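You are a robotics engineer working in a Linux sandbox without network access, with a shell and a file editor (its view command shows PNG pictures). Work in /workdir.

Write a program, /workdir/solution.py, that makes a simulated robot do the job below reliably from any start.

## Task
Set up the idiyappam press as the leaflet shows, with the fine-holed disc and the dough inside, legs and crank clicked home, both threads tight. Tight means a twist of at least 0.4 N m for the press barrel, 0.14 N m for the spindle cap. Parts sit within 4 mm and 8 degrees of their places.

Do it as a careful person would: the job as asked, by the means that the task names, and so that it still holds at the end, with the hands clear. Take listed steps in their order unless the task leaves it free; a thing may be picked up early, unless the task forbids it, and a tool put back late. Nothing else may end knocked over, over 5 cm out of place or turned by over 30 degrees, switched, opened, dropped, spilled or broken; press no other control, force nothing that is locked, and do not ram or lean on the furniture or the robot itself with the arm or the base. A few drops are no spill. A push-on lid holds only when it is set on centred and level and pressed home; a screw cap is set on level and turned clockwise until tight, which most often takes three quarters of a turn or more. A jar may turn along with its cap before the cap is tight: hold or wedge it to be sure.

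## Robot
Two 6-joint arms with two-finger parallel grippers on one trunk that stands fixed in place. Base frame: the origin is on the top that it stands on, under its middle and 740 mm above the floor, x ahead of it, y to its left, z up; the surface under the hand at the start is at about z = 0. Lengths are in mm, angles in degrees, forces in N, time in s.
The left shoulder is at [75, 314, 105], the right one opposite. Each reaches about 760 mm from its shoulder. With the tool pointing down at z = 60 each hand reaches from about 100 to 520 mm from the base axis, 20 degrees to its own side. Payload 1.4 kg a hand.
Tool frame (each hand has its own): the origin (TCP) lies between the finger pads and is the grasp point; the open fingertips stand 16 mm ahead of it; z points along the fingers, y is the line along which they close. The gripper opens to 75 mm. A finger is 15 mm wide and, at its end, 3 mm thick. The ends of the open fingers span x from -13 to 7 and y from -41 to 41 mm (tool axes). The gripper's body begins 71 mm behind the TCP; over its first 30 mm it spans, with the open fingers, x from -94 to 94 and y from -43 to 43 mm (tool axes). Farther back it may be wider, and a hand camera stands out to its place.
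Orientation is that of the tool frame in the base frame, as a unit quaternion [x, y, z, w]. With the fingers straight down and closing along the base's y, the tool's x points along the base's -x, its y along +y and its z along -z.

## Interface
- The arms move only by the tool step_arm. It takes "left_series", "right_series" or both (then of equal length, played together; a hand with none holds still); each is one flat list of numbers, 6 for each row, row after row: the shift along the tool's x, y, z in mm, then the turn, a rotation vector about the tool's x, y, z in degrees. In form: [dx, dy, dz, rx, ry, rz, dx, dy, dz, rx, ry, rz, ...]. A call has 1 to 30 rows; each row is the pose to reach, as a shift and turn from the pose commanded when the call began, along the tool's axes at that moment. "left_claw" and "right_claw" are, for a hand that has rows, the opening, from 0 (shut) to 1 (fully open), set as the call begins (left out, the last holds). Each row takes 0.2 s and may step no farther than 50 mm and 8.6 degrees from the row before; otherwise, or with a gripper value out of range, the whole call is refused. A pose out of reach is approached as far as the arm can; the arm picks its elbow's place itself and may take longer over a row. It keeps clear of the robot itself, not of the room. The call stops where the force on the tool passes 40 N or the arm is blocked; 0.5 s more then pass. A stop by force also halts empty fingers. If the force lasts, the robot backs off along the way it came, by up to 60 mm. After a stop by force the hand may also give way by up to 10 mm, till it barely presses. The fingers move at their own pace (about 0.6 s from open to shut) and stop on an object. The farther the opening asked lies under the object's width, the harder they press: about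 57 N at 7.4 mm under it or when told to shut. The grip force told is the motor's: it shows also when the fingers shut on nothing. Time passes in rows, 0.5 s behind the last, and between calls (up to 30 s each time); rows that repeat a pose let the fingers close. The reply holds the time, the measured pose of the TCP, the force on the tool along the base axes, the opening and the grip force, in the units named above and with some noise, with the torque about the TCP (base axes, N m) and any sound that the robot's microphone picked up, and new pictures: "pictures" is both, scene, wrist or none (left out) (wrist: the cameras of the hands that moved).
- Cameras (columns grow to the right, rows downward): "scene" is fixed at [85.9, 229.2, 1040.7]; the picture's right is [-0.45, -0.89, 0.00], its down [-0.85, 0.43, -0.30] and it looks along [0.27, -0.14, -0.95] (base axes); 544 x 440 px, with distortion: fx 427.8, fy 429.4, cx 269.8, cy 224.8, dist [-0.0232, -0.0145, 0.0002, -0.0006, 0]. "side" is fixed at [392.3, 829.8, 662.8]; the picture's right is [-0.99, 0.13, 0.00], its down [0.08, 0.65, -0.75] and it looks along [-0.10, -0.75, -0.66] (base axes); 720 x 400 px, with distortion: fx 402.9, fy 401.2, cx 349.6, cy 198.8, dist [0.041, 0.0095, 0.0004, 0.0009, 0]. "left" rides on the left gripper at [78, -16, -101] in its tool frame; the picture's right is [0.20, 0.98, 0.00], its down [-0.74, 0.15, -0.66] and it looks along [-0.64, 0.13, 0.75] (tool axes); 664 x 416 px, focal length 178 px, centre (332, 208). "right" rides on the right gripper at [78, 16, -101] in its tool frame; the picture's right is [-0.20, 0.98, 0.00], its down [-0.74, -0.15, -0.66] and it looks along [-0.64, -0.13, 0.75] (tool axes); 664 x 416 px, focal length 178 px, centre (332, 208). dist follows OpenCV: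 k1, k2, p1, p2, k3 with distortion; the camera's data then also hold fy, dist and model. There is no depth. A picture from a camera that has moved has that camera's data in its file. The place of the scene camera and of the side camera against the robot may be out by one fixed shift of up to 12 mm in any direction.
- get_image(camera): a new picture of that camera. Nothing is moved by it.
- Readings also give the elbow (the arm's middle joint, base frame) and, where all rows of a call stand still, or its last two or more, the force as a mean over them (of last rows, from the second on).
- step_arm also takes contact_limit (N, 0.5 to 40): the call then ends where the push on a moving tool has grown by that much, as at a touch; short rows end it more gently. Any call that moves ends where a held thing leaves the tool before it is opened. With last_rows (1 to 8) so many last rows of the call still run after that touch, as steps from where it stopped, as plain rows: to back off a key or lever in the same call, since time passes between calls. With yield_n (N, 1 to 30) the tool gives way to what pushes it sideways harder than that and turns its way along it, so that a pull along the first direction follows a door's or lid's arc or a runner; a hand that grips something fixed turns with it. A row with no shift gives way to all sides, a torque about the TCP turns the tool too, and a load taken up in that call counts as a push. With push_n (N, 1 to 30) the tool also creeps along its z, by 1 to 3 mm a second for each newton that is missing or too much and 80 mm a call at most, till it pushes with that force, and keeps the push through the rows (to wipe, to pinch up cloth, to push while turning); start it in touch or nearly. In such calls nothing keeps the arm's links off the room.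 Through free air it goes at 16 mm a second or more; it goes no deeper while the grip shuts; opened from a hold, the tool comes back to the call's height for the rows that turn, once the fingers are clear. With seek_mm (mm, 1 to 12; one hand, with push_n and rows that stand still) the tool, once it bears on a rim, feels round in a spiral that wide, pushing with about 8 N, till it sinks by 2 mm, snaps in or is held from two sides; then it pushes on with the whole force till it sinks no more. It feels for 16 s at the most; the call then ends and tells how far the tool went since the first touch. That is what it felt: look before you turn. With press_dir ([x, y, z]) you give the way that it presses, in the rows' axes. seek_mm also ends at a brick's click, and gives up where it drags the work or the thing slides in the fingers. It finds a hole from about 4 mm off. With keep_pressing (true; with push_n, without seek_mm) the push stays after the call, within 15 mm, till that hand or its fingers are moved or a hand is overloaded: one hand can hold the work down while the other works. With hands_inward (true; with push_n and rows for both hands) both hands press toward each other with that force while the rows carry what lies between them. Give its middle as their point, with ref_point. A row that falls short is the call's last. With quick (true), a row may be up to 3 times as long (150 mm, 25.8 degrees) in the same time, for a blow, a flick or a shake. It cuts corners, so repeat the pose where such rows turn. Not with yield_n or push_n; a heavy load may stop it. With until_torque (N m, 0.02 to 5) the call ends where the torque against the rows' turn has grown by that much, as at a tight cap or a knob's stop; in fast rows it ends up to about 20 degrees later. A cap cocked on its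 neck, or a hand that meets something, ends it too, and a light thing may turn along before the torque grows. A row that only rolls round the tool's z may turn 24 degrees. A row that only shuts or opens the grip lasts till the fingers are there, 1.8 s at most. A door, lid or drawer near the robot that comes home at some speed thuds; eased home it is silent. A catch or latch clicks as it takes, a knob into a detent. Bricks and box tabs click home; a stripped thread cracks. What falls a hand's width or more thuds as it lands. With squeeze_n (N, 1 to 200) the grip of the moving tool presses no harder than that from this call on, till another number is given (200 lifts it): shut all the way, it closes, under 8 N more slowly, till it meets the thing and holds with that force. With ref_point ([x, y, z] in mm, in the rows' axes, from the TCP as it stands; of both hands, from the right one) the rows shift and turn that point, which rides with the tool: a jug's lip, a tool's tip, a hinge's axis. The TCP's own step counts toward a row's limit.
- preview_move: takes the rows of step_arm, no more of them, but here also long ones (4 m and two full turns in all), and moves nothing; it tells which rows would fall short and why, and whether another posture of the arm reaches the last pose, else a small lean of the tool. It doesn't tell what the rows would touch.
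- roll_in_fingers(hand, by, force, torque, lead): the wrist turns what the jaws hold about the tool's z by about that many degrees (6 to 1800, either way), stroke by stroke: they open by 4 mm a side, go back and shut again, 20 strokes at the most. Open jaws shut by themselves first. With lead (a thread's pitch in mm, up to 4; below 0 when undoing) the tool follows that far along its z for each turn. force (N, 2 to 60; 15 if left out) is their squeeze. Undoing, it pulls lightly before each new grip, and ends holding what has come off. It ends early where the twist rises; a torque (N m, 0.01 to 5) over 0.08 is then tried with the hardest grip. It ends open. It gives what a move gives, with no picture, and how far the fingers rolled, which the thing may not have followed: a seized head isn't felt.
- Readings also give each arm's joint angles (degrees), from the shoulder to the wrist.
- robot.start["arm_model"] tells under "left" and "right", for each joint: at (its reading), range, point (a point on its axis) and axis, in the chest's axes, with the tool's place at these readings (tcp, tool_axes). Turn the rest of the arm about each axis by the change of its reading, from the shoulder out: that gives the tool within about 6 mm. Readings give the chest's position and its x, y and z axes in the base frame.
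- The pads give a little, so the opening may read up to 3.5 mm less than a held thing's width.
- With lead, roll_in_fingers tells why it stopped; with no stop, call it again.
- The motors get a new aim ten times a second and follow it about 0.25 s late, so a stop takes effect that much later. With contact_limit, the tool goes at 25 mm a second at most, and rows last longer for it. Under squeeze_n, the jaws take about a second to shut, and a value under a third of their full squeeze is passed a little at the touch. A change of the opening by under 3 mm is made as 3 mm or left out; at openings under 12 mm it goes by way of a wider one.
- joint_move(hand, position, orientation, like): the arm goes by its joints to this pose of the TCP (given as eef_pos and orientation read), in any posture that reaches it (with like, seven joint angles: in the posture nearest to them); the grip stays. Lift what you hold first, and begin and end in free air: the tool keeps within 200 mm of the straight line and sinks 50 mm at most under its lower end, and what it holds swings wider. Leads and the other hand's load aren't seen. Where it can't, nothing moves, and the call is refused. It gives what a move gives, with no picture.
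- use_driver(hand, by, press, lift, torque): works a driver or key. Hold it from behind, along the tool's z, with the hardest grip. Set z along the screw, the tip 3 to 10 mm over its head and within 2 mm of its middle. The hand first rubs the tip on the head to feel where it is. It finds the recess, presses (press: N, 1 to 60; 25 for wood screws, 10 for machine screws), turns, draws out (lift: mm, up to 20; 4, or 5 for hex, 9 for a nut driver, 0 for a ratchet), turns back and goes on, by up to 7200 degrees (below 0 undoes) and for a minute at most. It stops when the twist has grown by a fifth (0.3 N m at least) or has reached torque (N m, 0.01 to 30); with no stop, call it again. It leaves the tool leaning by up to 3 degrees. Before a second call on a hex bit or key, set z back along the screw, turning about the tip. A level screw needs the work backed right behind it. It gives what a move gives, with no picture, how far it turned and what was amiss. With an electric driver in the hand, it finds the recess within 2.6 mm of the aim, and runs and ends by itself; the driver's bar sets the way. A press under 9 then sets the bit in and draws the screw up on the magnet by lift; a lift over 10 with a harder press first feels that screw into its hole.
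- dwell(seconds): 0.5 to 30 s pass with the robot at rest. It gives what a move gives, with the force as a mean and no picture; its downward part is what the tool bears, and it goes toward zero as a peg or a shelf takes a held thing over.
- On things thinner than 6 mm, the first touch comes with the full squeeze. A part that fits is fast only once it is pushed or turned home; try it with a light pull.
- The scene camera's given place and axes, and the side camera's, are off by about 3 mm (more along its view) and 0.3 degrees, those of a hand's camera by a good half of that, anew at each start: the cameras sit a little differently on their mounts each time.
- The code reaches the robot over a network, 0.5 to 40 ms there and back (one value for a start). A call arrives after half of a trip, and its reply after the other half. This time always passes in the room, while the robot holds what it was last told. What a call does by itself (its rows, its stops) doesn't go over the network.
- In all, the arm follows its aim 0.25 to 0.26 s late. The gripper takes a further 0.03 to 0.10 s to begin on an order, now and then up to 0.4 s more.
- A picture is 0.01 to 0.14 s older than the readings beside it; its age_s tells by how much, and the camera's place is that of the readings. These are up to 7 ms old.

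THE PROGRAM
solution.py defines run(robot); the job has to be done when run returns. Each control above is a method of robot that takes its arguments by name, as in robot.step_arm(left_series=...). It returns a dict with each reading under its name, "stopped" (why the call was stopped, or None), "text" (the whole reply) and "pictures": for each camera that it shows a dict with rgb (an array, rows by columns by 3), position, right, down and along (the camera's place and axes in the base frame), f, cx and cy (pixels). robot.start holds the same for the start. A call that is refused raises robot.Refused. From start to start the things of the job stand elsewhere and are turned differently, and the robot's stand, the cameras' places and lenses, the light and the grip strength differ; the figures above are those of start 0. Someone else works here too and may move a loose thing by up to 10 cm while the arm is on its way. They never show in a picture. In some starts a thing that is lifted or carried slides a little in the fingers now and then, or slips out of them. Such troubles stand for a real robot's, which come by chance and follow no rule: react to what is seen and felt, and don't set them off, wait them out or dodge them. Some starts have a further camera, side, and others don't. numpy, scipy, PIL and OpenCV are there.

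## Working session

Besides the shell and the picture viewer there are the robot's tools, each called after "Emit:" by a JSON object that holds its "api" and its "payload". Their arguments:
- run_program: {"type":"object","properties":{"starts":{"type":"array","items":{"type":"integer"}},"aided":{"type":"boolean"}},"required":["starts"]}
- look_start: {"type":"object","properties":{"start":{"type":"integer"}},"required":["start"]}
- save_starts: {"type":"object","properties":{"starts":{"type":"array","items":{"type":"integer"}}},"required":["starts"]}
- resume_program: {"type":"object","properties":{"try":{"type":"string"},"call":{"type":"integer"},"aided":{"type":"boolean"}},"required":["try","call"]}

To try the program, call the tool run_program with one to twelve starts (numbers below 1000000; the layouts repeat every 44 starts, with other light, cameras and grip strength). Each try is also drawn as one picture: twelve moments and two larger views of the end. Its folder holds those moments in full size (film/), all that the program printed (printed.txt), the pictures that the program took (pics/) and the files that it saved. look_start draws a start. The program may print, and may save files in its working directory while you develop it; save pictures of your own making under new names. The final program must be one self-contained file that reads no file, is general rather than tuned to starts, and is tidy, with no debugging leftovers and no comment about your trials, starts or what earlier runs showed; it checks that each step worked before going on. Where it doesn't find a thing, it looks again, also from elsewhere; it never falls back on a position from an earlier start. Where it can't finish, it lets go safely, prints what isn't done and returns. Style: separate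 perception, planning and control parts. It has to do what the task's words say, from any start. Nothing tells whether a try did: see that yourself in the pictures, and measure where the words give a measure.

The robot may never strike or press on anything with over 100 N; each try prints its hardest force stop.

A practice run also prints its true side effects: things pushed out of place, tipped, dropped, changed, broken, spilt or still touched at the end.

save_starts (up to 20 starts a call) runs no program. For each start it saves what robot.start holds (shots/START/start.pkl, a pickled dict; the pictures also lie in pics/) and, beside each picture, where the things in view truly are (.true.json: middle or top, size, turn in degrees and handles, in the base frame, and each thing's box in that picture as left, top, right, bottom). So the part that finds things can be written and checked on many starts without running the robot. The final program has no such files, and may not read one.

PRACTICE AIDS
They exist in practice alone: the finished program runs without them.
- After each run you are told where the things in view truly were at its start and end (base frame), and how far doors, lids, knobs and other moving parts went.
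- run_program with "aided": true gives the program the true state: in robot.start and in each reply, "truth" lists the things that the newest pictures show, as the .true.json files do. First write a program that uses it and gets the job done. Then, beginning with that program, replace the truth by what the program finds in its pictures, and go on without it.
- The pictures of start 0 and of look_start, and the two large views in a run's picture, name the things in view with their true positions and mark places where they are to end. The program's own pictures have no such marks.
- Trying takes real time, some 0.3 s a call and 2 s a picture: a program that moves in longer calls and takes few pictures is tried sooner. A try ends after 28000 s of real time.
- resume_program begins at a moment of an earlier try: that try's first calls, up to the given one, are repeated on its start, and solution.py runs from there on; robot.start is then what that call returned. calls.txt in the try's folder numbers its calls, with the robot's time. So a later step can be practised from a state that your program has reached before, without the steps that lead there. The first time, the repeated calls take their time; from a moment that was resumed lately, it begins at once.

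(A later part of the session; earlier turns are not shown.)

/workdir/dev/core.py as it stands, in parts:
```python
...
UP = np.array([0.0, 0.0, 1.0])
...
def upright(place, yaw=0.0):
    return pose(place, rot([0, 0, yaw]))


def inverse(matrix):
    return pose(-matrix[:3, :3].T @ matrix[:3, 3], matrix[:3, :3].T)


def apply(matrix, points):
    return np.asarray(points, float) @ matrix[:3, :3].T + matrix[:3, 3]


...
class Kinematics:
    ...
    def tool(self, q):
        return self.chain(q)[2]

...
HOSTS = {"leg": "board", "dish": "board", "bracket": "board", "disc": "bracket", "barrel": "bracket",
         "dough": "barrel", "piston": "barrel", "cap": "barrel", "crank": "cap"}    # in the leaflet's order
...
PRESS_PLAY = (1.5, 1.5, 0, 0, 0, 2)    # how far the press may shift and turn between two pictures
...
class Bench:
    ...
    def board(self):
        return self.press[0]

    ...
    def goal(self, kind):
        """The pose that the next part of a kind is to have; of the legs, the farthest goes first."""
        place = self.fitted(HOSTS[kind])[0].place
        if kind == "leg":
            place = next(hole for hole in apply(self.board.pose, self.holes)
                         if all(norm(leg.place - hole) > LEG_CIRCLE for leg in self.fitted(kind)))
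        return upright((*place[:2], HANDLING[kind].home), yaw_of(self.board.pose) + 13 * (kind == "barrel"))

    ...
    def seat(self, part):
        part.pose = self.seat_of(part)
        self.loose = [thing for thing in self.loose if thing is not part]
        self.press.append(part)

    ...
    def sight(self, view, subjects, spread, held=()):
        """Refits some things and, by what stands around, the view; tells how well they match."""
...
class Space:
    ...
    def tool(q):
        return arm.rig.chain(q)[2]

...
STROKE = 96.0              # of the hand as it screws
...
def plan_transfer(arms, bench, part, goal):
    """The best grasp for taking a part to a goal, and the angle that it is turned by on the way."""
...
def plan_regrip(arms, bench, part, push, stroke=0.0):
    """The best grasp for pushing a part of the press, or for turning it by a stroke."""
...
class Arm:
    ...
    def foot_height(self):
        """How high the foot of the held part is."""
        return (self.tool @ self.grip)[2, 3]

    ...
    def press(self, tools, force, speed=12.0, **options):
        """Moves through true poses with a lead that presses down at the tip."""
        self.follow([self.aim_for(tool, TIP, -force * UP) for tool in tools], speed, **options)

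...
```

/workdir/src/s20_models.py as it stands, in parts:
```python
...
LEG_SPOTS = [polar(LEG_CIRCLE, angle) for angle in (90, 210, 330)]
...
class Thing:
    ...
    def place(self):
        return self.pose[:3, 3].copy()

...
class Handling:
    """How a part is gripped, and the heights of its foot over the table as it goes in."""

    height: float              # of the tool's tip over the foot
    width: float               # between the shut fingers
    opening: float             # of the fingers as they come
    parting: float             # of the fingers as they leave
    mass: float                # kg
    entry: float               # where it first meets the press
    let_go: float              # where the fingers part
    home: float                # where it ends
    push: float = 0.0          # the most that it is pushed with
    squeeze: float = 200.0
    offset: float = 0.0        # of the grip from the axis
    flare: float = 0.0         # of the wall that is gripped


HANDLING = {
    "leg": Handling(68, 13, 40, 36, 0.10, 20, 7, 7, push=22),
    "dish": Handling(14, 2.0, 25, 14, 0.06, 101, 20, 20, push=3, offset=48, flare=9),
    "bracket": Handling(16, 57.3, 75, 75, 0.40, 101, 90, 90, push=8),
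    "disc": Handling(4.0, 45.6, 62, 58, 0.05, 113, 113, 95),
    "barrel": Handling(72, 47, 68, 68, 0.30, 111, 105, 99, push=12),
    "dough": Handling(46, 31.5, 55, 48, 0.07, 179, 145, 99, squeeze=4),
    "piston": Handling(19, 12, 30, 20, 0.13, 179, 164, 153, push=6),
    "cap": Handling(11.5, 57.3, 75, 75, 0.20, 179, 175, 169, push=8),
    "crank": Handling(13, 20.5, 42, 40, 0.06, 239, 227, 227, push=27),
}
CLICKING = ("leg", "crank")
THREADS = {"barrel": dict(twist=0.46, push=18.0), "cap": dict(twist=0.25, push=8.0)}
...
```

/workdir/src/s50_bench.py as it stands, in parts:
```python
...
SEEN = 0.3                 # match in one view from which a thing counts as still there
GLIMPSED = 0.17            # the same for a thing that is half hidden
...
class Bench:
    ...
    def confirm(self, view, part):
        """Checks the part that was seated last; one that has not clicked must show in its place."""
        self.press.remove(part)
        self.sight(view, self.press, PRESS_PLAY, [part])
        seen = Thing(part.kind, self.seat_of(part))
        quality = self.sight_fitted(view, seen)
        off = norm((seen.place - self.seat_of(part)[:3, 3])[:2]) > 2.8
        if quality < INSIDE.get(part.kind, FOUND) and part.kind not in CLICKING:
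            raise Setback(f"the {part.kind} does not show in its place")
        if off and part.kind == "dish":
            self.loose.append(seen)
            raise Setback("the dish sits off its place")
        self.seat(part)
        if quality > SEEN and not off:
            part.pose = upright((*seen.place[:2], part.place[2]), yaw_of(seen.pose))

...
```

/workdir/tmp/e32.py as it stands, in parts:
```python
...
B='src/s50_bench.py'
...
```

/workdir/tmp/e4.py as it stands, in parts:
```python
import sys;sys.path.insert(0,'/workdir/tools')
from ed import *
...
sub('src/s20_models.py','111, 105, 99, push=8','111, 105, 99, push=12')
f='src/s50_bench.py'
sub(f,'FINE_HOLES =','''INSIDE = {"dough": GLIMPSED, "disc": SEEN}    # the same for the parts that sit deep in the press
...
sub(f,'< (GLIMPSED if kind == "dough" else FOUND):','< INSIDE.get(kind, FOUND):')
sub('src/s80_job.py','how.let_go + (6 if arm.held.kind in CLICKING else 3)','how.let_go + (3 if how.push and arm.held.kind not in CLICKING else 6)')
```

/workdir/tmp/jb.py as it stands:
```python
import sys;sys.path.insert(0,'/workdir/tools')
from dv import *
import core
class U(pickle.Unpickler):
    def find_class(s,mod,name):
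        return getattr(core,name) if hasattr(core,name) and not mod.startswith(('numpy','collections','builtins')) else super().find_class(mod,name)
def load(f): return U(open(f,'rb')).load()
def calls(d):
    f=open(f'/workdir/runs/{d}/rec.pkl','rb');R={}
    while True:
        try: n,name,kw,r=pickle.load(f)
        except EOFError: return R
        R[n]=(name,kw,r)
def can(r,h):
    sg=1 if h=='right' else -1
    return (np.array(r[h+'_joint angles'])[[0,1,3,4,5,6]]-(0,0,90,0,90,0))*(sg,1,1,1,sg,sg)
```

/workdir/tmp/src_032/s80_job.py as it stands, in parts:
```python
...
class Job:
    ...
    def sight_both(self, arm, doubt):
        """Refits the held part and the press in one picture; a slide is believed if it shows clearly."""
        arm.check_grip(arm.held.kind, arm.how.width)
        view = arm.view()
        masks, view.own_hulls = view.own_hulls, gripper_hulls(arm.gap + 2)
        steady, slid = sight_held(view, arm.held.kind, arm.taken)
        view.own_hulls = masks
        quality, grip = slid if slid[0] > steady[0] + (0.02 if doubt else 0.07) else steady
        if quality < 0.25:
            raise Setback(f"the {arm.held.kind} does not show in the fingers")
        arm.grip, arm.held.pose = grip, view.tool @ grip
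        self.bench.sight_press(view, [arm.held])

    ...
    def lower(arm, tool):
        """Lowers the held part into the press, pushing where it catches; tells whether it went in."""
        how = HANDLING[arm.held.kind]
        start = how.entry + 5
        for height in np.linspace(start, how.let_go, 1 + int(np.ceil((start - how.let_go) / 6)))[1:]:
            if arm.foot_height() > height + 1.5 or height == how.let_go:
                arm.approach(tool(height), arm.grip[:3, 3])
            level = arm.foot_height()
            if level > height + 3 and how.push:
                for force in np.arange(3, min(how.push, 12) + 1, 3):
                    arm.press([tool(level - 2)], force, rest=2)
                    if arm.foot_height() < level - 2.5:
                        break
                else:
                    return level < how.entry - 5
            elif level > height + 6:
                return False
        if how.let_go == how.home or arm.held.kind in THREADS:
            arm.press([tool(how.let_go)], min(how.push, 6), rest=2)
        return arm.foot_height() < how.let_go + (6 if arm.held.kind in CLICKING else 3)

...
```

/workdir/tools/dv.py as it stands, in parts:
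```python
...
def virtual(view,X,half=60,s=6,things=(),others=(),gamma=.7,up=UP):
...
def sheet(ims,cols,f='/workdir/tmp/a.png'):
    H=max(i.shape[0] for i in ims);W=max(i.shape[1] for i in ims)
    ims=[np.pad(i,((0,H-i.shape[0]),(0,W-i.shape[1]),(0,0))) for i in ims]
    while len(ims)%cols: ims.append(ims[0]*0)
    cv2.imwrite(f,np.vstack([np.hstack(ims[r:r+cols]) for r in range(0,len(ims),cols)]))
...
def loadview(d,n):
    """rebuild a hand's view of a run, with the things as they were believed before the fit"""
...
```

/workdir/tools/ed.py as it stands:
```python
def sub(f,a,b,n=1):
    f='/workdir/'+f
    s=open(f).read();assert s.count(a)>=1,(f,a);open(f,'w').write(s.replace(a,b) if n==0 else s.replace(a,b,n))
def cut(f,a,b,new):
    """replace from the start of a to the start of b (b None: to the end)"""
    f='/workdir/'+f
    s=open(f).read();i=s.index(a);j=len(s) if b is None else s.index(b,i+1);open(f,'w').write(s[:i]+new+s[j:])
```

```bash
cd /workdir; export OMP_NUM_THREADS=1; sed -i 's/Handling(4.0, 45.6, 62, 58, 0.05, 113, 113, 95)/Handling(5, 45.6, 62, 58, 0.05, 113, 113.5, 95)/' src/s20_models.py; python tools/build.py dev/wrap.py; cat > tools/plans.py <<'E'
"""planning regression: every step of some recorded benches"""
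import sys;sys.path.insert(0,'/workdir/tmp')
from jb import *
for d in sys.argv[1:]:
    n,j,_=load(f'{d}/step0.pkl');B=j.bench;out=[];t0=time.time()
    for k in ['leg']*3+list(HOSTS)[1:]:
        p=min([t for t in B.loose if t.kind==k],key=lambda t:t.place[0])
        try: g,turn=plan_transfer(j.arms,B,p,B.goal(k));out.append(f'{k[:3]} {g.arm.name[0]}{g.tilt}')
        except Setback: out.append(k+' NONE')
        p.pose=B.goal(k);B.seat(p)
        if k in THREADS:
            try: g=plan_regrip(j.arms,B,p,THREADS[k]['push'],STROKE);out.append(f'({g.arm.name[0]}{g.tilt})')
            except Setback: out.append('(NONE)')
            p.pose=upright((*p.place[:2],HANDLING[k].home))
    print(d[5:],*out,round(time.time()-t0))
E
python tools/plans.py runs/034_*; for s in 266 272 274; do echo == $s; grep -B12 "SETBACK" runs/034_start$s/out.txt | grep -vE "travel|no arm|NEW|stock|STEP|^--" | cut -c1-175 | head -30; done
```

```text
034_start265 leg l4 leg l7 leg l13 dis l4 bra l4 dis l4 bar l19 (l16) dou l19 pis l16 cap l31 (l19) cra l28 6
034_start266 leg l16 leg l10 leg l10 dis l4 bra l4 dis l4 bar l16 (l22) dou l22 pis l19 cap l28 (l25) cra l34 8
034_start268 leg l4 leg l4 leg l4 dis l7 bra l4 dis l4 bar l13 (l10) dou l19 pis l13 cap r28 (l16) cra l28 6
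034_start269 leg l28 leg l7 leg l22 dis l4 bra r4 dis r4 bar r13 (r19) dou r22 pis r16 cap r13 (r22) cra r31 7
034_start272 leg l7 leg l4 leg l4 dis l4 bra l4 dis l22 bar l31 (l22) dou l22 pis l28 cap r31 (l22) cra l43 8
034_start273 leg l22 leg l25 leg l7 dis l10 bra r4 dis r4 bar r13 (r16) dou r22 pis r16 cap r13 (r19) cra r34 7
034_start274 leg l31 leg l10 leg l31 dis l13 bra r7 dis r4 bar r13 (r19) dou r22 pis r16 cap r13 (r22) cra r31 7
034_start275 leg l4 leg l7 leg l13 dis l4 bra l4 dis l4 bar l19 (l16) dou l19 pis l13 cap l34 (l19) cra l31 7
== 266
 153  sight_press 0.53 board@[331.5 167.8  -0. ] err[ 0.5 -0.2 -0. ] yaw0.7 tilt 0.0/0 | leg@[295.3 117.4   7. ] err[ 0.3 -0.6  0. ] yaw0.0 tilt 0.0/0 trim [-0.4  0.4 -1.1  0.
 153  TRUE-taken [ 1.9  2.  -1.2] tilt 1 1.23 TRUE-grip [ 0.2  1.9 -0.7] 0.48
 154  approach z 100.27 miss [ 0.1 -0.3  2.5] [-0.  -0.5 -0.2] F [ 0.4 -0.3  1.1] gap 2.5
 155  approach z 94.53 miss [-0.2 -0.3  0.6] [ 0.1 -0.  -0.2] F [-0.3  0.   1.7] gap 2.5
 156  approach z 88.8 miss [ 0.  -0.1  0.1] [ 0.1  0.1 -0.2] F [-0.1 -0.6  1.7] gap 2.5
 157  approach z 83.07 miss [-0.1  0.  -0.3] [ 0.1  0.  -0.2] F [ 3.2 -0.4  0. ] gap 2.5
 158  approach z 77.33 miss [ 1.8 -0.4  3.1] [ 0.  -0.4 -0.2] F [ 3.6 -1.3 -0.5] gap 2.5
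 159  press 3 hd -11.49 lag -0.35 miss [0.9 0.6 0.1] z 78.13 F [-1.4 -0.2  0.9] M 0.01 gap 2.5
 160  press 0.0 hd -11.84 lag 0.04 miss [-0.   0.3 -0. ] z 78.05 F [-1.5  0.2 -2.2] M 0.01 gap 2.5
 161  fingers 14 -> 14.3
 163  sight_press 0.43 board@[331.5 167.9  -0. ] err[ 0.5 -0.1 -0. ] yaw0.7 tilt 0.0/0 | leg@[295.4 117.5   7. ] err[ 0.4 -0.5  0. ] yaw0.0 tilt 0.0/0 trim [-2.5 -0.3 -0.2  0.
 163  sight_fitted 0.78 dish@[333.6 170.4  20. ] err[ 0.6 -0.6  0. ] yaw-0.0 tilt 0.0/0 off [2.1 2.5 0. ]
 163  !!! SETBACK the dish sits off its place
 245  approach z 106.0 miss [-0.2  0.3 -4.6] [-0.1  0.5  0.3] F [-0.6  0.7 -0.6] gap 56.8
 246  sight_held 0.65 [-0.3 -0.1 -0.3] [-0.1 -0.2  0.1] 0.65 [-0.2 -0.1 -0.5] [-0.1 -0.4  0.2]
 246  sight_press 0.67 board@[331.7 167.6  -0. ] err[ 0.7 -0.4 -0. ] yaw0.6 tilt 0.0/0 | dish@[330.  168.1  20. ] err[ 1.  -0.9 -0. ] yaw0.0 tilt 0.0/0 trim [-0.   1.  -1.8  0
 246  TRUE-taken [-0.8  0.2 -1. ] tilt 0 0.71 TRUE-grip [-0.6  0.3 -0.7] 0.48
 247  approach z 95.33 miss [-0.2  0.3 -2. ] [-0.3  0.   0.3] F [ 3.7 -1.2 -2.7] gap 56.8
 248  approach z 90.0 miss [-0.1  0.7  0.6] [0.1 0.5 0.3] F [-1.6  0.4 -4.2] gap 56.8
 249  press 6 hd -8.28 lag 0.48 miss [0.4 0.6 0.2] z 90.25 F [ 4.5 -1.3  5.4] M 0.07 gap 56.8
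 250  press 0.0 hd -7.8 lag -0.22 miss [-0.6 -0.3  0.2] z 90.49 F [ 2.4 -0.8 -2.3] M 0.0 gap 56.8
 251  fingers 75 -> 75.0
 253  sight_press 0.58 board@[331.7 167.5  -0. ] err[ 0.7 -0.5 -0. ] yaw0.5 tilt 0.0/0 | dish@[330. 168.  20.] err[ 1. -1. -0.] yaw-0.0 tilt 0.0/0 trim [ 1.2  1.5 -1.5  0.1 -1
 253  sight_fitted 0.57 bracket@[331.9 167.6  89.6] err[ 1.3 -0.8 -0.4] yaw-0.1 tilt 0.1/0 off [ 0.2  0.1 -0.4]
== 272
 108  approach z 84.95 miss [ 0.3 -0.5 -0.4] [0.2 0.1 0.1] F [4.3 3.8 0.9] gap 39.8
 109  sight_part 0.47 leg@[412.3 461.2   6.9] err[-4.7  2.2 -0.1] yaw0.0 tilt 0.0/0 trim [-0.9  0.1  1.1 -1.3 -1.5 -1.2]
 110  approach z 79.85 miss [-0.3 -0.1  0.8] [0.1 0.  0.1] F [5.2 1.  0.9] gap 39.8
 111  approach z 74.85 miss [-1.4 -0.1 -2.4] [-0.   0.2  0.1] F [1.1 0.5 1.6] gap 39.8
 112  fingers 0 -> 13.3
 115  sight_held 0.28 [-0.8  0.5 -0.4] [ 0.4  0.3 -0. ] 0.32 [ 0.6 -0.6 -4. ] [-0.2 -0.2 -0.1]
 115  sight_press 0.54 board@[360.1  68.2  -0. ] err[-3.9  1.2 -0. ] yaw0.8 tilt 0.0/0 | leg@[338.  126.1   7. ] err[-4.   1.1 -0. ] yaw0.0 tilt 0.0/0 trim [-0.2  0.4 -0.2 -1.
 115  TRUE-taken [-0.5 -0.4 -2.5] tilt 1 0.77 TRUE-grip [-0.  -0.1 -2. ] 1.29
 116  approach z 30.0 miss [0.7 0.6 0.1] [-0.  -0.1  0.3] F [ 2.9 -1.7  0. ] gap 13.3
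 117  approach z 25.0 miss [-0.4  0.9 -2.1] [0.3 0.2 0.2] F [-5.   5.8 -3.3] gap 13.3
 118  sight_held 0.25 [-0.9  0.5 -0.2] [ 0.3  0.5 -0. ] 0.3 [ 1.6 -1.4 -6.8] [-0.1 -0.5 -0.2]
 118  !!! SETBACK the leg does not show in the fingers
 213  approach z 54.4 miss [ 0.2  0.4 -2.4] [-0.1 -0.  -0.1] F [1.2 0.3 0.4] gap 2.0
 214  approach z 48.67 miss [-0.1  0.2 -0.6] [-0.1  0.  -0.2] F [-1.7  1.1  0.7] gap 2.0
 215  approach z 42.93 miss [-1.2  0.9 -0.3] [-0.1  0.2 -0.2] F [-0.3  0.4  1.3] gap 2.0
 216  approach z 37.2 miss [-0.6  0.  -0.7] [-0.1  0.1 -0.3] F [0.2 0.  1.6] gap 2.0
 217  approach z 31.47 miss [-0.7 -0.5 -0.1] [-0.1  0.1 -0.3] F [0.5 0.8 2. ] gap 2.0
 218  approach z 25.73 miss [ 0.1 -0.1 -0.2] [-0.   0.2 -0.3] F [-0.4 -0.5  0.8] gap 2.0
 219  approach z 20.0 miss [0.2 0.6 0.7] [-0.   0.2 -0.2] F [-0.4 -0.5  0.4] gap 2.0
 220  press 3 hd -8.59 lag 0.02 miss [1.  1.5 0.1] z 20.1 F [ 1.1 -1.1  2.5] M 0.01 gap 2.0
 221  press 0.0 hd -8.57 lag -0.13 miss [-0.8 -1.   0.2] z 20.36 F [-0.5  0.5 -0.5] M 0.02 gap 2.0
 222  fingers 14 -> 14.0
 224  sight_press 0.33 board@[359.7  68.2  -0. ] err[-4.3  1.2 -0. ] yaw0.5 tilt 0.0/0 | leg@[320.8  19.8   7. ] err[-3.2  0.8 -0. ] yaw0.0 tilt 0.0/0 trim [ 1.  -0.3  0.1 -0.
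 224  sight_fitted 0.51 dish@[362.8  68.7  20. ] err[-1.2  0.7  0. ] yaw0.0 tilt 0.0/0 off [3.  0.5 0. ]
 224  !!! SETBACK the dish sits off its place
 305  sight_held 0.46 [-0.1  0.  -0.1] [-0.1  0.   0. ] 0.45 [-0.1 -0.  -0.3] [-0.1 -0.   0. ]
 305  sight_press 0.48 board@[359.7  67.9  -0. ] err[-4.3  0.9 -0. ] yaw0.2 tilt 0.0/0 | dish@[359.3  68.5  20. ] err[-3.7  1.5 -0. ] yaw0.0 tilt 0.0/0 trim [-1.1  0.3 -1.8  0
 305  TRUE-taken [-0.6 -0.2 -1.5] tilt 0 0.2 TRUE-grip [-0.5 -0.2 -1.4] 0.23
 306  approach z 100.67 miss [ 0.7 -0.7 -1.2] [0.1 0.  0.1] F [-1.5  0.9 -3.9] gap 57.3
 307  approach z 95.33 miss [0.4 0.5 0.3] [-0.  -0.2  0.2] F [ 2.4 -2.9 -4. ] gap 57.3
== 274
 233  sight_held 0.56 [ 0.1 -0.1 -0.1] [ 0.1 -0.2  0.6] 0.58 [-0.1  0.  -0.1] [ 0.3 -0.2  1.2]
 233  sight_press 0.57 board@[ 330.  -141.4   -0. ] err[ 8.   0.6 -0. ] yaw1.7 tilt 0.0/0 | dish@[ 332.1 -141.2   20. ] err[8.1 0.8 0. ] yaw0.0 tilt 0.0/0 trim [ 1.5 -0.3  0.4
 233  TRUE-taken [-0.8 -0.6 -1.1] tilt 1 0.53 TRUE-grip [-0.8 -0.5 -1. ] 0.81
 234  approach z 111.0 miss [-1.4 -2.1 -2.3] [-0.1  0.1  0.1] F [-1.7 -0.8 -3.4] gap 56.7
 235  approach z 106.0 miss [ 1.2 -0.1 -1.5] [-0.2 -0.2  0.2] F [ 1.6  0.7 -1.1] gap 56.7
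 236  sight_held 0.51 [ 0.1 -0.1 -0.1] [ 0.1 -0.2  0.3] 0.54 [ 0.1  0.1 -0.4] [ 0.4 -0.4  1.3]
 236  sight_press 0.59 board@[ 330.2 -141.5   -0. ] err[ 8.2  0.5 -0. ] yaw1.7 tilt 0.0/0 | dish@[ 332.3 -141.4   20. ] err[8.3 0.6 0. ] yaw0.0 tilt 0.0/0 trim [ 1.  -0.1  0.1
 236  TRUE-taken [-0.6 -0.6 -0.5] tilt 0 0.42 TRUE-grip [-0.7 -0.6 -0.1] 0.38
 237  approach z 100.67 miss [ 0.3 -0.3  0.6] [-0.3  0.   0.1] F [1.  0.4 0.9] gap 56.7
 238  approach z 95.33 miss [0.3 0.  6.1] [ 0.2 -0.8  0. ] F [3.9 1.2 0.4] gap 56.7
 239  press 3 hd 47.59 lag -0.12 miss [ 1.  -1.3  1.8] z 101.16 F [-3.  -0.8 -2.6] M -0.03 gap 56.7
 240  press 6 hd 47.59 lag -0.08 miss [ 0.7 -1.   1.6] z 100.95 F [-1.  -0.8  1.6] M -0.03 gap 56.7
 241  !!! SETBACK the bracket does not go in
 335  sight_held 0.54 [-0.1 -0.1 -0.4] [-0.5  0.3  0.2] 0.54 [-0.1 -0.  -0.6] [-0.5  0.5  0.3]
 335  sight_press 0.55 board@[ 330.1 -141.4   -0. ] err[ 8.1  1.6 -0. ] yaw2.0 tilt 0.0/0 | dish@[ 332.2 -141.3   20. ] err[8.2 0.7 0. ] yaw-0.0 tilt 0.0/0 trim [ 1.8  0.1 -0.
 335  TRUE-taken [-0.4  0.2 -1.7] tilt 0 0.77 TRUE-grip [-0.2  0.1 -1.2] 0.3
 336  approach z 100.67 miss [-0.6 -1.1 -0.8] [ 0.2  0.3 -0.3] F [ 3.8  1.1 -1.2] gap 56.7
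 337  approach z 95.33 miss [-0.7 -0.8 -1.5] [ 0.2  0.3 -1.1] F [-1.8 -1.8 -3.2] gap 56.7
 338  approach z 90.0 miss [-0.6 -0.6  0.7] [ 0.1  0.3 -0.9] F [ 0.2 -0.2  1.2] gap 56.7
 339  press 6 hd 46.65 lag -1.03 miss [-0.4 -0.9  0.6] z 90.64 F [2.1 2.2 2.1] M -0.13 gap 56.7
 340  press 0.0 hd 45.62 lag -0.28 miss [ 0.4 -0.8  0.3] z 90.91 F [-2.  -0.1 -4.6] M -0.06 gap 56.7
 341  fingers 75 -> 74.5
 343  sight_press 0.46 board@[ 330.1 -141.6    0. ] err[8.1 1.4 0. ] yaw1.2 tilt 0.0/0 | dish@[ 332.2 -141.4   20. ] err[8.2 0.6 0. ] yaw-0.0 tilt 0.0/0 trim [ 0.7  0.6 -0.  -
 343  sight_fitted 0.53 bracket@[ 329.7 -141.2   90.5] err[8.2 1.8 0.5] yaw0.0 tilt 0.4/0 off [-0.4  0.4  0.5]
```

```bash
cd /workdir; awk '$1>=175 && $1<=241' runs/034_start274/out.txt | grep -E "sight_held|sight_part|press 6|STEP|travel|fingers|sight_press" | cut -c1-140 | awk 'NR<14 || /press 6/'; grep -h "found" runs/034_start274/out.txt | cut -c1-110; for k in leg dish bracket disc barrel dough piston cap crank; do echo -n "$k: "; cat runs/03[234]_*/out.txt | awk -v k=$k '/=== STEP/{cur=$5} /sight_held/&&cur==k{print $3}' | sort -n | awk '{a[NR]=$1} END{print NR, a[1],a[2],a[3],a[int(NR/20)+1],a[int(NR/2)]}'; done; for f in runs/03[234]_*/out.txt; do awk '/=== STEP/{if(cur=="bracket")printf "%d ",n;cur=$5;n=0} /sight_held/{n+=.5}' $f; done
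```

```text
 175  sight_press 0.46 board@[ 330.1 -140.7   -0. ] err[ 8.1  1.3 -0. ] yaw0.8 tilt 0.0/0 | leg@[ 296.2 -191.9    7. ] err[7.2 3.1 0. ] yaw0
 175  === STEP 4 bracket clock 301.8 cpu 71.68
 176  travel left [122.9 555.8 230.2] 80 22 gap 14.0
 177  travel right [287.1 101.7  65. ] 46 7 gap 74.9
 179  sight_part 0.65 bracket@[287.2 101.    4.1] err[9.7 1.5 0.1] yaw-0.4 tilt 0.0/0 trim [-0.1  0.2 -0.3  0.  -0.7 -0.9]
 182  sight_part 0.56 bracket@[287.2 101.    4.4] err[9.7 1.5 0.4] yaw-0.4 tilt 0.0/0 trim [ 0.5  0.9 -1.8  0.1  1.3 -0.5]
 185  fingers 0 -> 57.0
 187  travel right [ 329.5 -141.3  129.4] 47 7 gap 57.0
 188  sight_held 0.6 [ 0.   0.  -0.1] [ 0.1 -0.1 -0. ] 0.61 [ 0.1  0.1 -0.2] [ 0.1 -0.1 -0. ]
 188  sight_press 0.6 board@[ 330.1 -141.2   -0. ] err[ 8.1  0.8 -0. ] yaw2.2 tilt 0.0/0 | dish@[ 332.2 -141.1   20. ] err[8.2 0.9 0. ] yaw0
 191  sight_held 0.55 [ 0.  -0.  -0.1] [ 0.1 -0.1 -0. ] 0.56 [ 0.1  0.  -0.2] [ 0.1 -0.1 -0. ]
 191  sight_press 0.55 board@[ 330.  -141.3   -0. ] err[ 8.   0.7 -0. ] yaw2.1 tilt 0.0/0 | dish@[ 332.2 -141.2   20. ] err[8.2 0.8 0. ] yaw
 195  press 6 hd 48.31 lag -0.55 miss [-0.3 -0.2  1.7] z 98.56 F [1.  1.5 2. ] M -0.14 gap 57.0
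 204  press 6 hd 48.75 lag 0.16 miss [-0.1  0.6  1.8] z 100.4 F [-1.8 -1.2 -0.1] M -0.06 gap 57.0
 213  press 6 hd 48.49 lag 0.24 miss [-0.6  0.4  1.9] z 100.06 F [1.6 2.  3.2] M -0.05 gap 57.0
 222  press 6 hd 48.49 lag -0.02 miss [-0.3 -0.2  2. ] z 100.35 F [0.8 1.8 3.6] M -0.01 gap 56.7
 231  press 6 hd 48.23 lag -0.22 miss [-0.1  0.2  1.7] z 100.4 F [-2.1 -0.7  0.7] M -0.03 gap 56.7
 240  press 6 hd 47.59 lag -0.08 miss [ 0.7 -1.   1.6] z 100.95 F [-1.  -0.8  1.6] M -0.03 gap 56.7
  48  found tray@[340.1 167.7   0. ] err[10.1  2.7  0. ] yaw-0.5 tilt 0.0/0
  48  found tray@[ 337.5 -416.     0. ] err[   7.5 -581.     0. ] yaw-5.5 tilt 0.0/0
  48  found board@[ 331.1 -143.5   -0. ] err[ 8.1  1.5 -0. ] yaw-0.3 tilt 0.0/0
  48  found bracket@[287.1 101.7   4. ] err[9.6 2.2 0. ] yaw-0.4 tilt 0.0/0
  48  found dish@[303.8 254.6   4. ] err[ 9.8  2.6 -0. ] yaw-0.0 tilt 0.0/0
  48  found barrel@[ 435.8 -323.     4. ] err[ 8.2 -0.3  0. ] yaw2.2 tilt 0.0/0
  48  found cap@[ 417.9 -457.1    4. ] err[ 6.9 -0.1 -0. ] yaw-0.0 tilt 0.0/0
  48  found piston@[ 336.4 -385.6    4. ] err[ 7.4  0.4 -0. ] yaw-0.0 tilt 0.0/0
  48  found dough@[ 351.7 -308.8    4. ] err[7.7 1.2 0. ] yaw-0.0 tilt 0.0/0
  48  found crank@[ 326.4 -465.3    4. ] err[7.1 0.9 0. ] yaw-0.8 tilt 0.0/0
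  48  found leg@[438.  158.4   7. ] err[10.   1.4  0. ] yaw-0.0 tilt 0.0/0
  48  found leg@[440.4 213.6   7. ] err[10.4  1.6  0. ] yaw0.0 tilt 0.0/0
  48  found leg@[442.7 268.7   7. ] err[10.7  1.7 -0. ] yaw-0.0 tilt 0.0/0
  48  found disc@[ 250.7 -384.4   14. ] err[6.7 0.6 0. ] yaw0.0 tilt 0.0/0
  48  found disc@[ 240.2 -463.8   14. ] err[ -3.8 -78.8   0. ] yaw-0.0 tilt 0.0/0
  48  found disc@[ 261.2 -304.9   14. ] err[17.2 80.1 -0. ] yaw0.0 tilt 0.0/0
leg: 162 0.25 0.28 0.28 0.35 0.47
dish: 48 0.34 0.43 0.44 0.44 0.5
bracket: 64 0.32 0.33 0.46 0.48 0.58
disc: 24 0.58 0.6 0.68 0.6 0.74
barrel: 74 0.52 0.54 0.57 0.58 0.68
dough: 28 0.28 0.31 0.37 0.31 0.6
piston: 24 0.22 0.27 0.54 0.27 0.63
cap: 22 0.46 0.46 0.59 0.46 0.64
crank: 24 0.37 0.39 0.47 0.39 0.6
1 1 1 0 1 1 0 1 1 1 1 1 0 1 1 1 1 1 1 1 1 1 1 6 5 1 
```

```bash
cd /workdir; grep "sight_fitted" runs/034_start274/out.txt | head -5 | cut -c1-140; grep -h "sight_fitted.* leg" runs/03[34]_*/out.txt | sed 's/.*off//' | tr -d '[]' | awk '{r=sqrt($1*$1+$2*$2); printf "%.1f ", r}'; echo; for f in runs/03[234]_*/out.txt; do awk '/=== STEP/{cur=$5} /sight_press/&&cur=="bracket"&&!d{match($0,/yaw-?[0-9.]+/);printf "%s ",substr($0,RSTART+3,RLENGTH-3);d=1} /found board/{match($0,/yaw-?[0-9.]+/);printf "| %s ",substr($0,RSTART+3,RLENGTH-3)}' $f; done
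```

```text
  76  sight_fitted 0.5 leg@[ 393.4 -143.7    6.5] err[ 8.4  1.3 -0.5] yaw-0.0 tilt 0.3/0 off [ 0.4 -0.8 -0.5]
 105  sight_fitted 0.39 leg@[300.8 -89.5   6. ] err[ 8.8  1.5 -1. ] yaw0.0 tilt 0.7/0 off [ 1.2  0.  -1. ]
 135  sight_fitted 0.52 leg@[ 297.  -193.1    7. ] err[8.  1.9 0. ] yaw0.0 tilt 0.7/0 off [-1.8  1.8  0. ]
 175  sight_fitted 0.66 dish@[ 332.2 -140.6   20. ] err[8.2 1.4 0. ] yaw-0.0 tilt 0.0/0 off [2.1 0.1 0. ]
 343  sight_fitted 0.53 bracket@[ 329.7 -141.2   90.5] err[8.2 1.8 0.5] yaw0.0 tilt 0.4/0 off [-0.4  0.4  0.5]
1.1 0.3 0.9 0.7 0.3 0.8 1.4 0.3 0.9 0.8 0.2 0.6 0.3 0.4 0.7 0.2 0.4 0.3 0.4 0.4 0.3 0.4 0.4 0.8 1.1 1.1 0.9 0.4 0.2 0.3 0.3 0.4 0.1 0.5 0.7 0.9 1.3 0.9 0.8 0.5 0.3 0.1 0.9 1.2 2.5 1.0 1.1 1.1 
| 0.0 | 0.0 0.4 | -0.3 0.1 | -0.3 0.3 | 0.3 -0.5 | 0.0 0.0 | 0.5 | 0.1 0.4 | -0.3 0.4 | -0.0 0.0 | 0.2 0.4 | -0.3 1.2 | 0.7 0.7 | 0.3 -0.0 | 0.4 0.7 | -0.0 -0.2 | -0.1 0.0 | 0.3 0.6 | -0.5 0.6 | 0.2 0.9 | 0.5 0.5 | -0.0 -0.8 | -0.3 2.2 | -0.0 0.2 
```

```bash
cd /workdir; export OMP_NUM_THREADS=1; cat > tmp/p4.py <<'E'
import sys;sys.path.insert(0,'tools')
from dv import *
ims=[]
for n in (191,):
    v=loadview('034_start274',n);B=v.bench
    held=[t for t in B.loose if t.kind=='bracket']
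    print([ (t.kind,apply(inverse(B.board.pose),t.place)) for t in B.press],LEG_SPOTS)
    d=pickle.load(open(f'runs/034_start274/views/{n}.pkl','rb'))
    held[0].pose=v.tool@d['held'][1]
    B.sight(v,B.press,PRESS_PLAY,held)
    ims.append(virtual(v,B.board.place+80*UP,110,4,B.press+held))
sheet(ims,1)
E
python tmp/p4.py
```

```text
[('board', array([ 0.,  0., -0.])), ('leg', array([ 0.78, 62.39,  7.  ])), ('leg', array([-53.73, -29.77,   7.  ])), ('leg', array([ 51.94, -32.79,   7.  ])), ('dish', array([-0.11,  2.13, 20.  ]))] [array([ 0., 62.,  0.]), array([-53.69, -31.  ,   0.  ]), array([ 53.69, -31.  ,   0.  ])]
```

View /workdir/tmp/a.png

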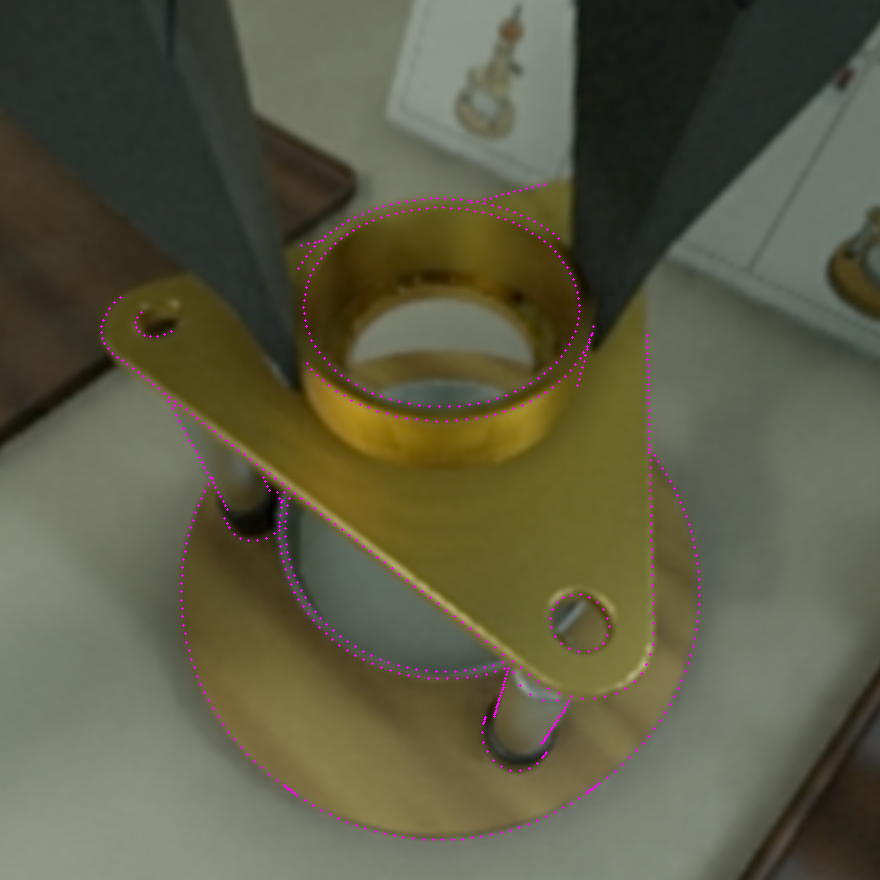

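```bash
cd /workdir; export OMP_NUM_THREADS=1; cat > tmp/e5.py <<'E'
import sys;sys.path.insert(0,'/workdir/tools')
from ed import *
sub('src/s50_bench.py','        if quality > SEEN and not off:','        if quality > SEEN and not off and part.kind != "leg":')
f='src/s80_job.py'
sub(f,'if quality < 0.25:','if quality < GLIMPSED + 0.03:')
cut(f,'            level = arm.foot_height()\n','        if how.let_go == how.home','''            level = arm.foot_height()
            for force in range(3, min(how.push, 12) + 1, 3):
                if arm.foot_height() > max(height + 3, level - 2.5):
                    arm.press([tool(level - 2)], force, rest=2)
            if arm.foot_height() > max(height + (4.5 if how.push else 6), level - 2.5):
                return how.push and level < min(how.entry - 5, how.let_go + 12)
''')
sub('src/s20_models.py','push: float = 0.0          #','push: int = 0              #')
E
python tmp/e5.py; python tools/build.py dev/wrap.py; sed -n '/def lower/,/def click/p' src/s80_job.py
```

```text
    def lower(arm, tool):
        """Lowers the held part into the press, pushing where it catches; tells whether it went in."""
        how = HANDLING[arm.held.kind]
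        start = how.entry + 5
        for height in np.linspace(start, how.let_go, 1 + int(np.ceil((start - how.let_go) / 6)))[1:]:
            if arm.foot_height() > height + 1.5 or height == how.let_go:
                arm.approach(tool(height), arm.grip[:3, 3])
            level = arm.foot_height()
            for force in range(3, min(how.push, 12) + 1, 3):
                if arm.foot_height() > max(height + 3, level - 2.5):
                    arm.press([tool(level - 2)], force, rest=2)
            if arm.foot_height() > max(height + (4.5 if how.push else 6), level - 2.5):
                return how.push and level < min(how.entry - 5, how.let_go + 12)
        if how.let_go == how.home or arm.held.kind in THREADS:
            arm.press([tool(how.let_go)], min(how.push, 6), rest=2)
        return arm.foot_height() < how.let_go + (3 if how.push and arm.held.kind not in CLICKING else 6)

    def click(self, arm, tool, usual):
```

```bash
cd /workdir; export OMP_NUM_THREADS=1; cat > tmp/e6.py <<'E'
import sys;sys.path.insert(0,'/workdir/tools')
from ed import *
f='src/s80_job.py'
cut(f,'            if arm.foot_height() > max(height + (4.5','    def click','''            if arm.foot_height() > max(height + 5.5, level - 2.5):
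                return level < how.inside
        if how.let_go == how.home or arm.held.kind in THREADS:
            arm.press([tool(how.let_go)], min(how.push, 6), rest=2)
        return arm.foot_height() < how.inside

''')
f='src/s20_models.py'
sub(f,'''    let_go: float              #''','''    inside: float              # below which it is safe to let it go
    let_go: float              #''')
cut(f,'HANDLING = {','CLICKING','''HANDLING = {
    "leg": Handling(68, 13, 40, 36, 0.10, 20, 15, 7, 7, push=22),
    "dish": Handling(14, 2.0, 25, 14, 0.06, 101, 32, 20, 20, push=3, offset=48, flare=9),
    "bracket": Handling(16, 57.3, 75, 75, 0.40, 101, 96, 90, 90, push=8),
    "disc": Handling(5, 45.6, 62, 58, 0.05, 113, 119, 113.5, 95),
    "barrel": Handling(72, 47, 68, 68, 0.30, 111, 108, 105, 99, push=12),
    "dough": Handling(46, 31.5, 55, 48, 0.07, 179, 157, 145, 99, squeeze=4),
    "piston": Handling(19, 12, 30, 20, 0.13, 179, 174, 164, 153, push=6),
    "cap": Handling(11.5, 57.3, 75, 75, 0.20, 179, 178, 175, 169, push=8),
    "crank": Handling(13, 20.5, 42, 40, 0.06, 239, 234, 227, 227, push=27),
}
''')
E
python tmp/e6.py; python tools/build.py dev/wrap.py; python tools/plans.py runs/034_start27[24]
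```

```text
034_start272 leg l7 leg l4 leg l4 dis l4 bra l4 dis l22 bar l31 (l22) dou l22 pis l28 cap r31 (l22) cra l43 7
034_start274 leg l31 leg l10 leg l31 dis l13 bra r7 dis r4 bar r13 (r19) dou r22 pis r16 cap r13 (r22) cra r31 7
```

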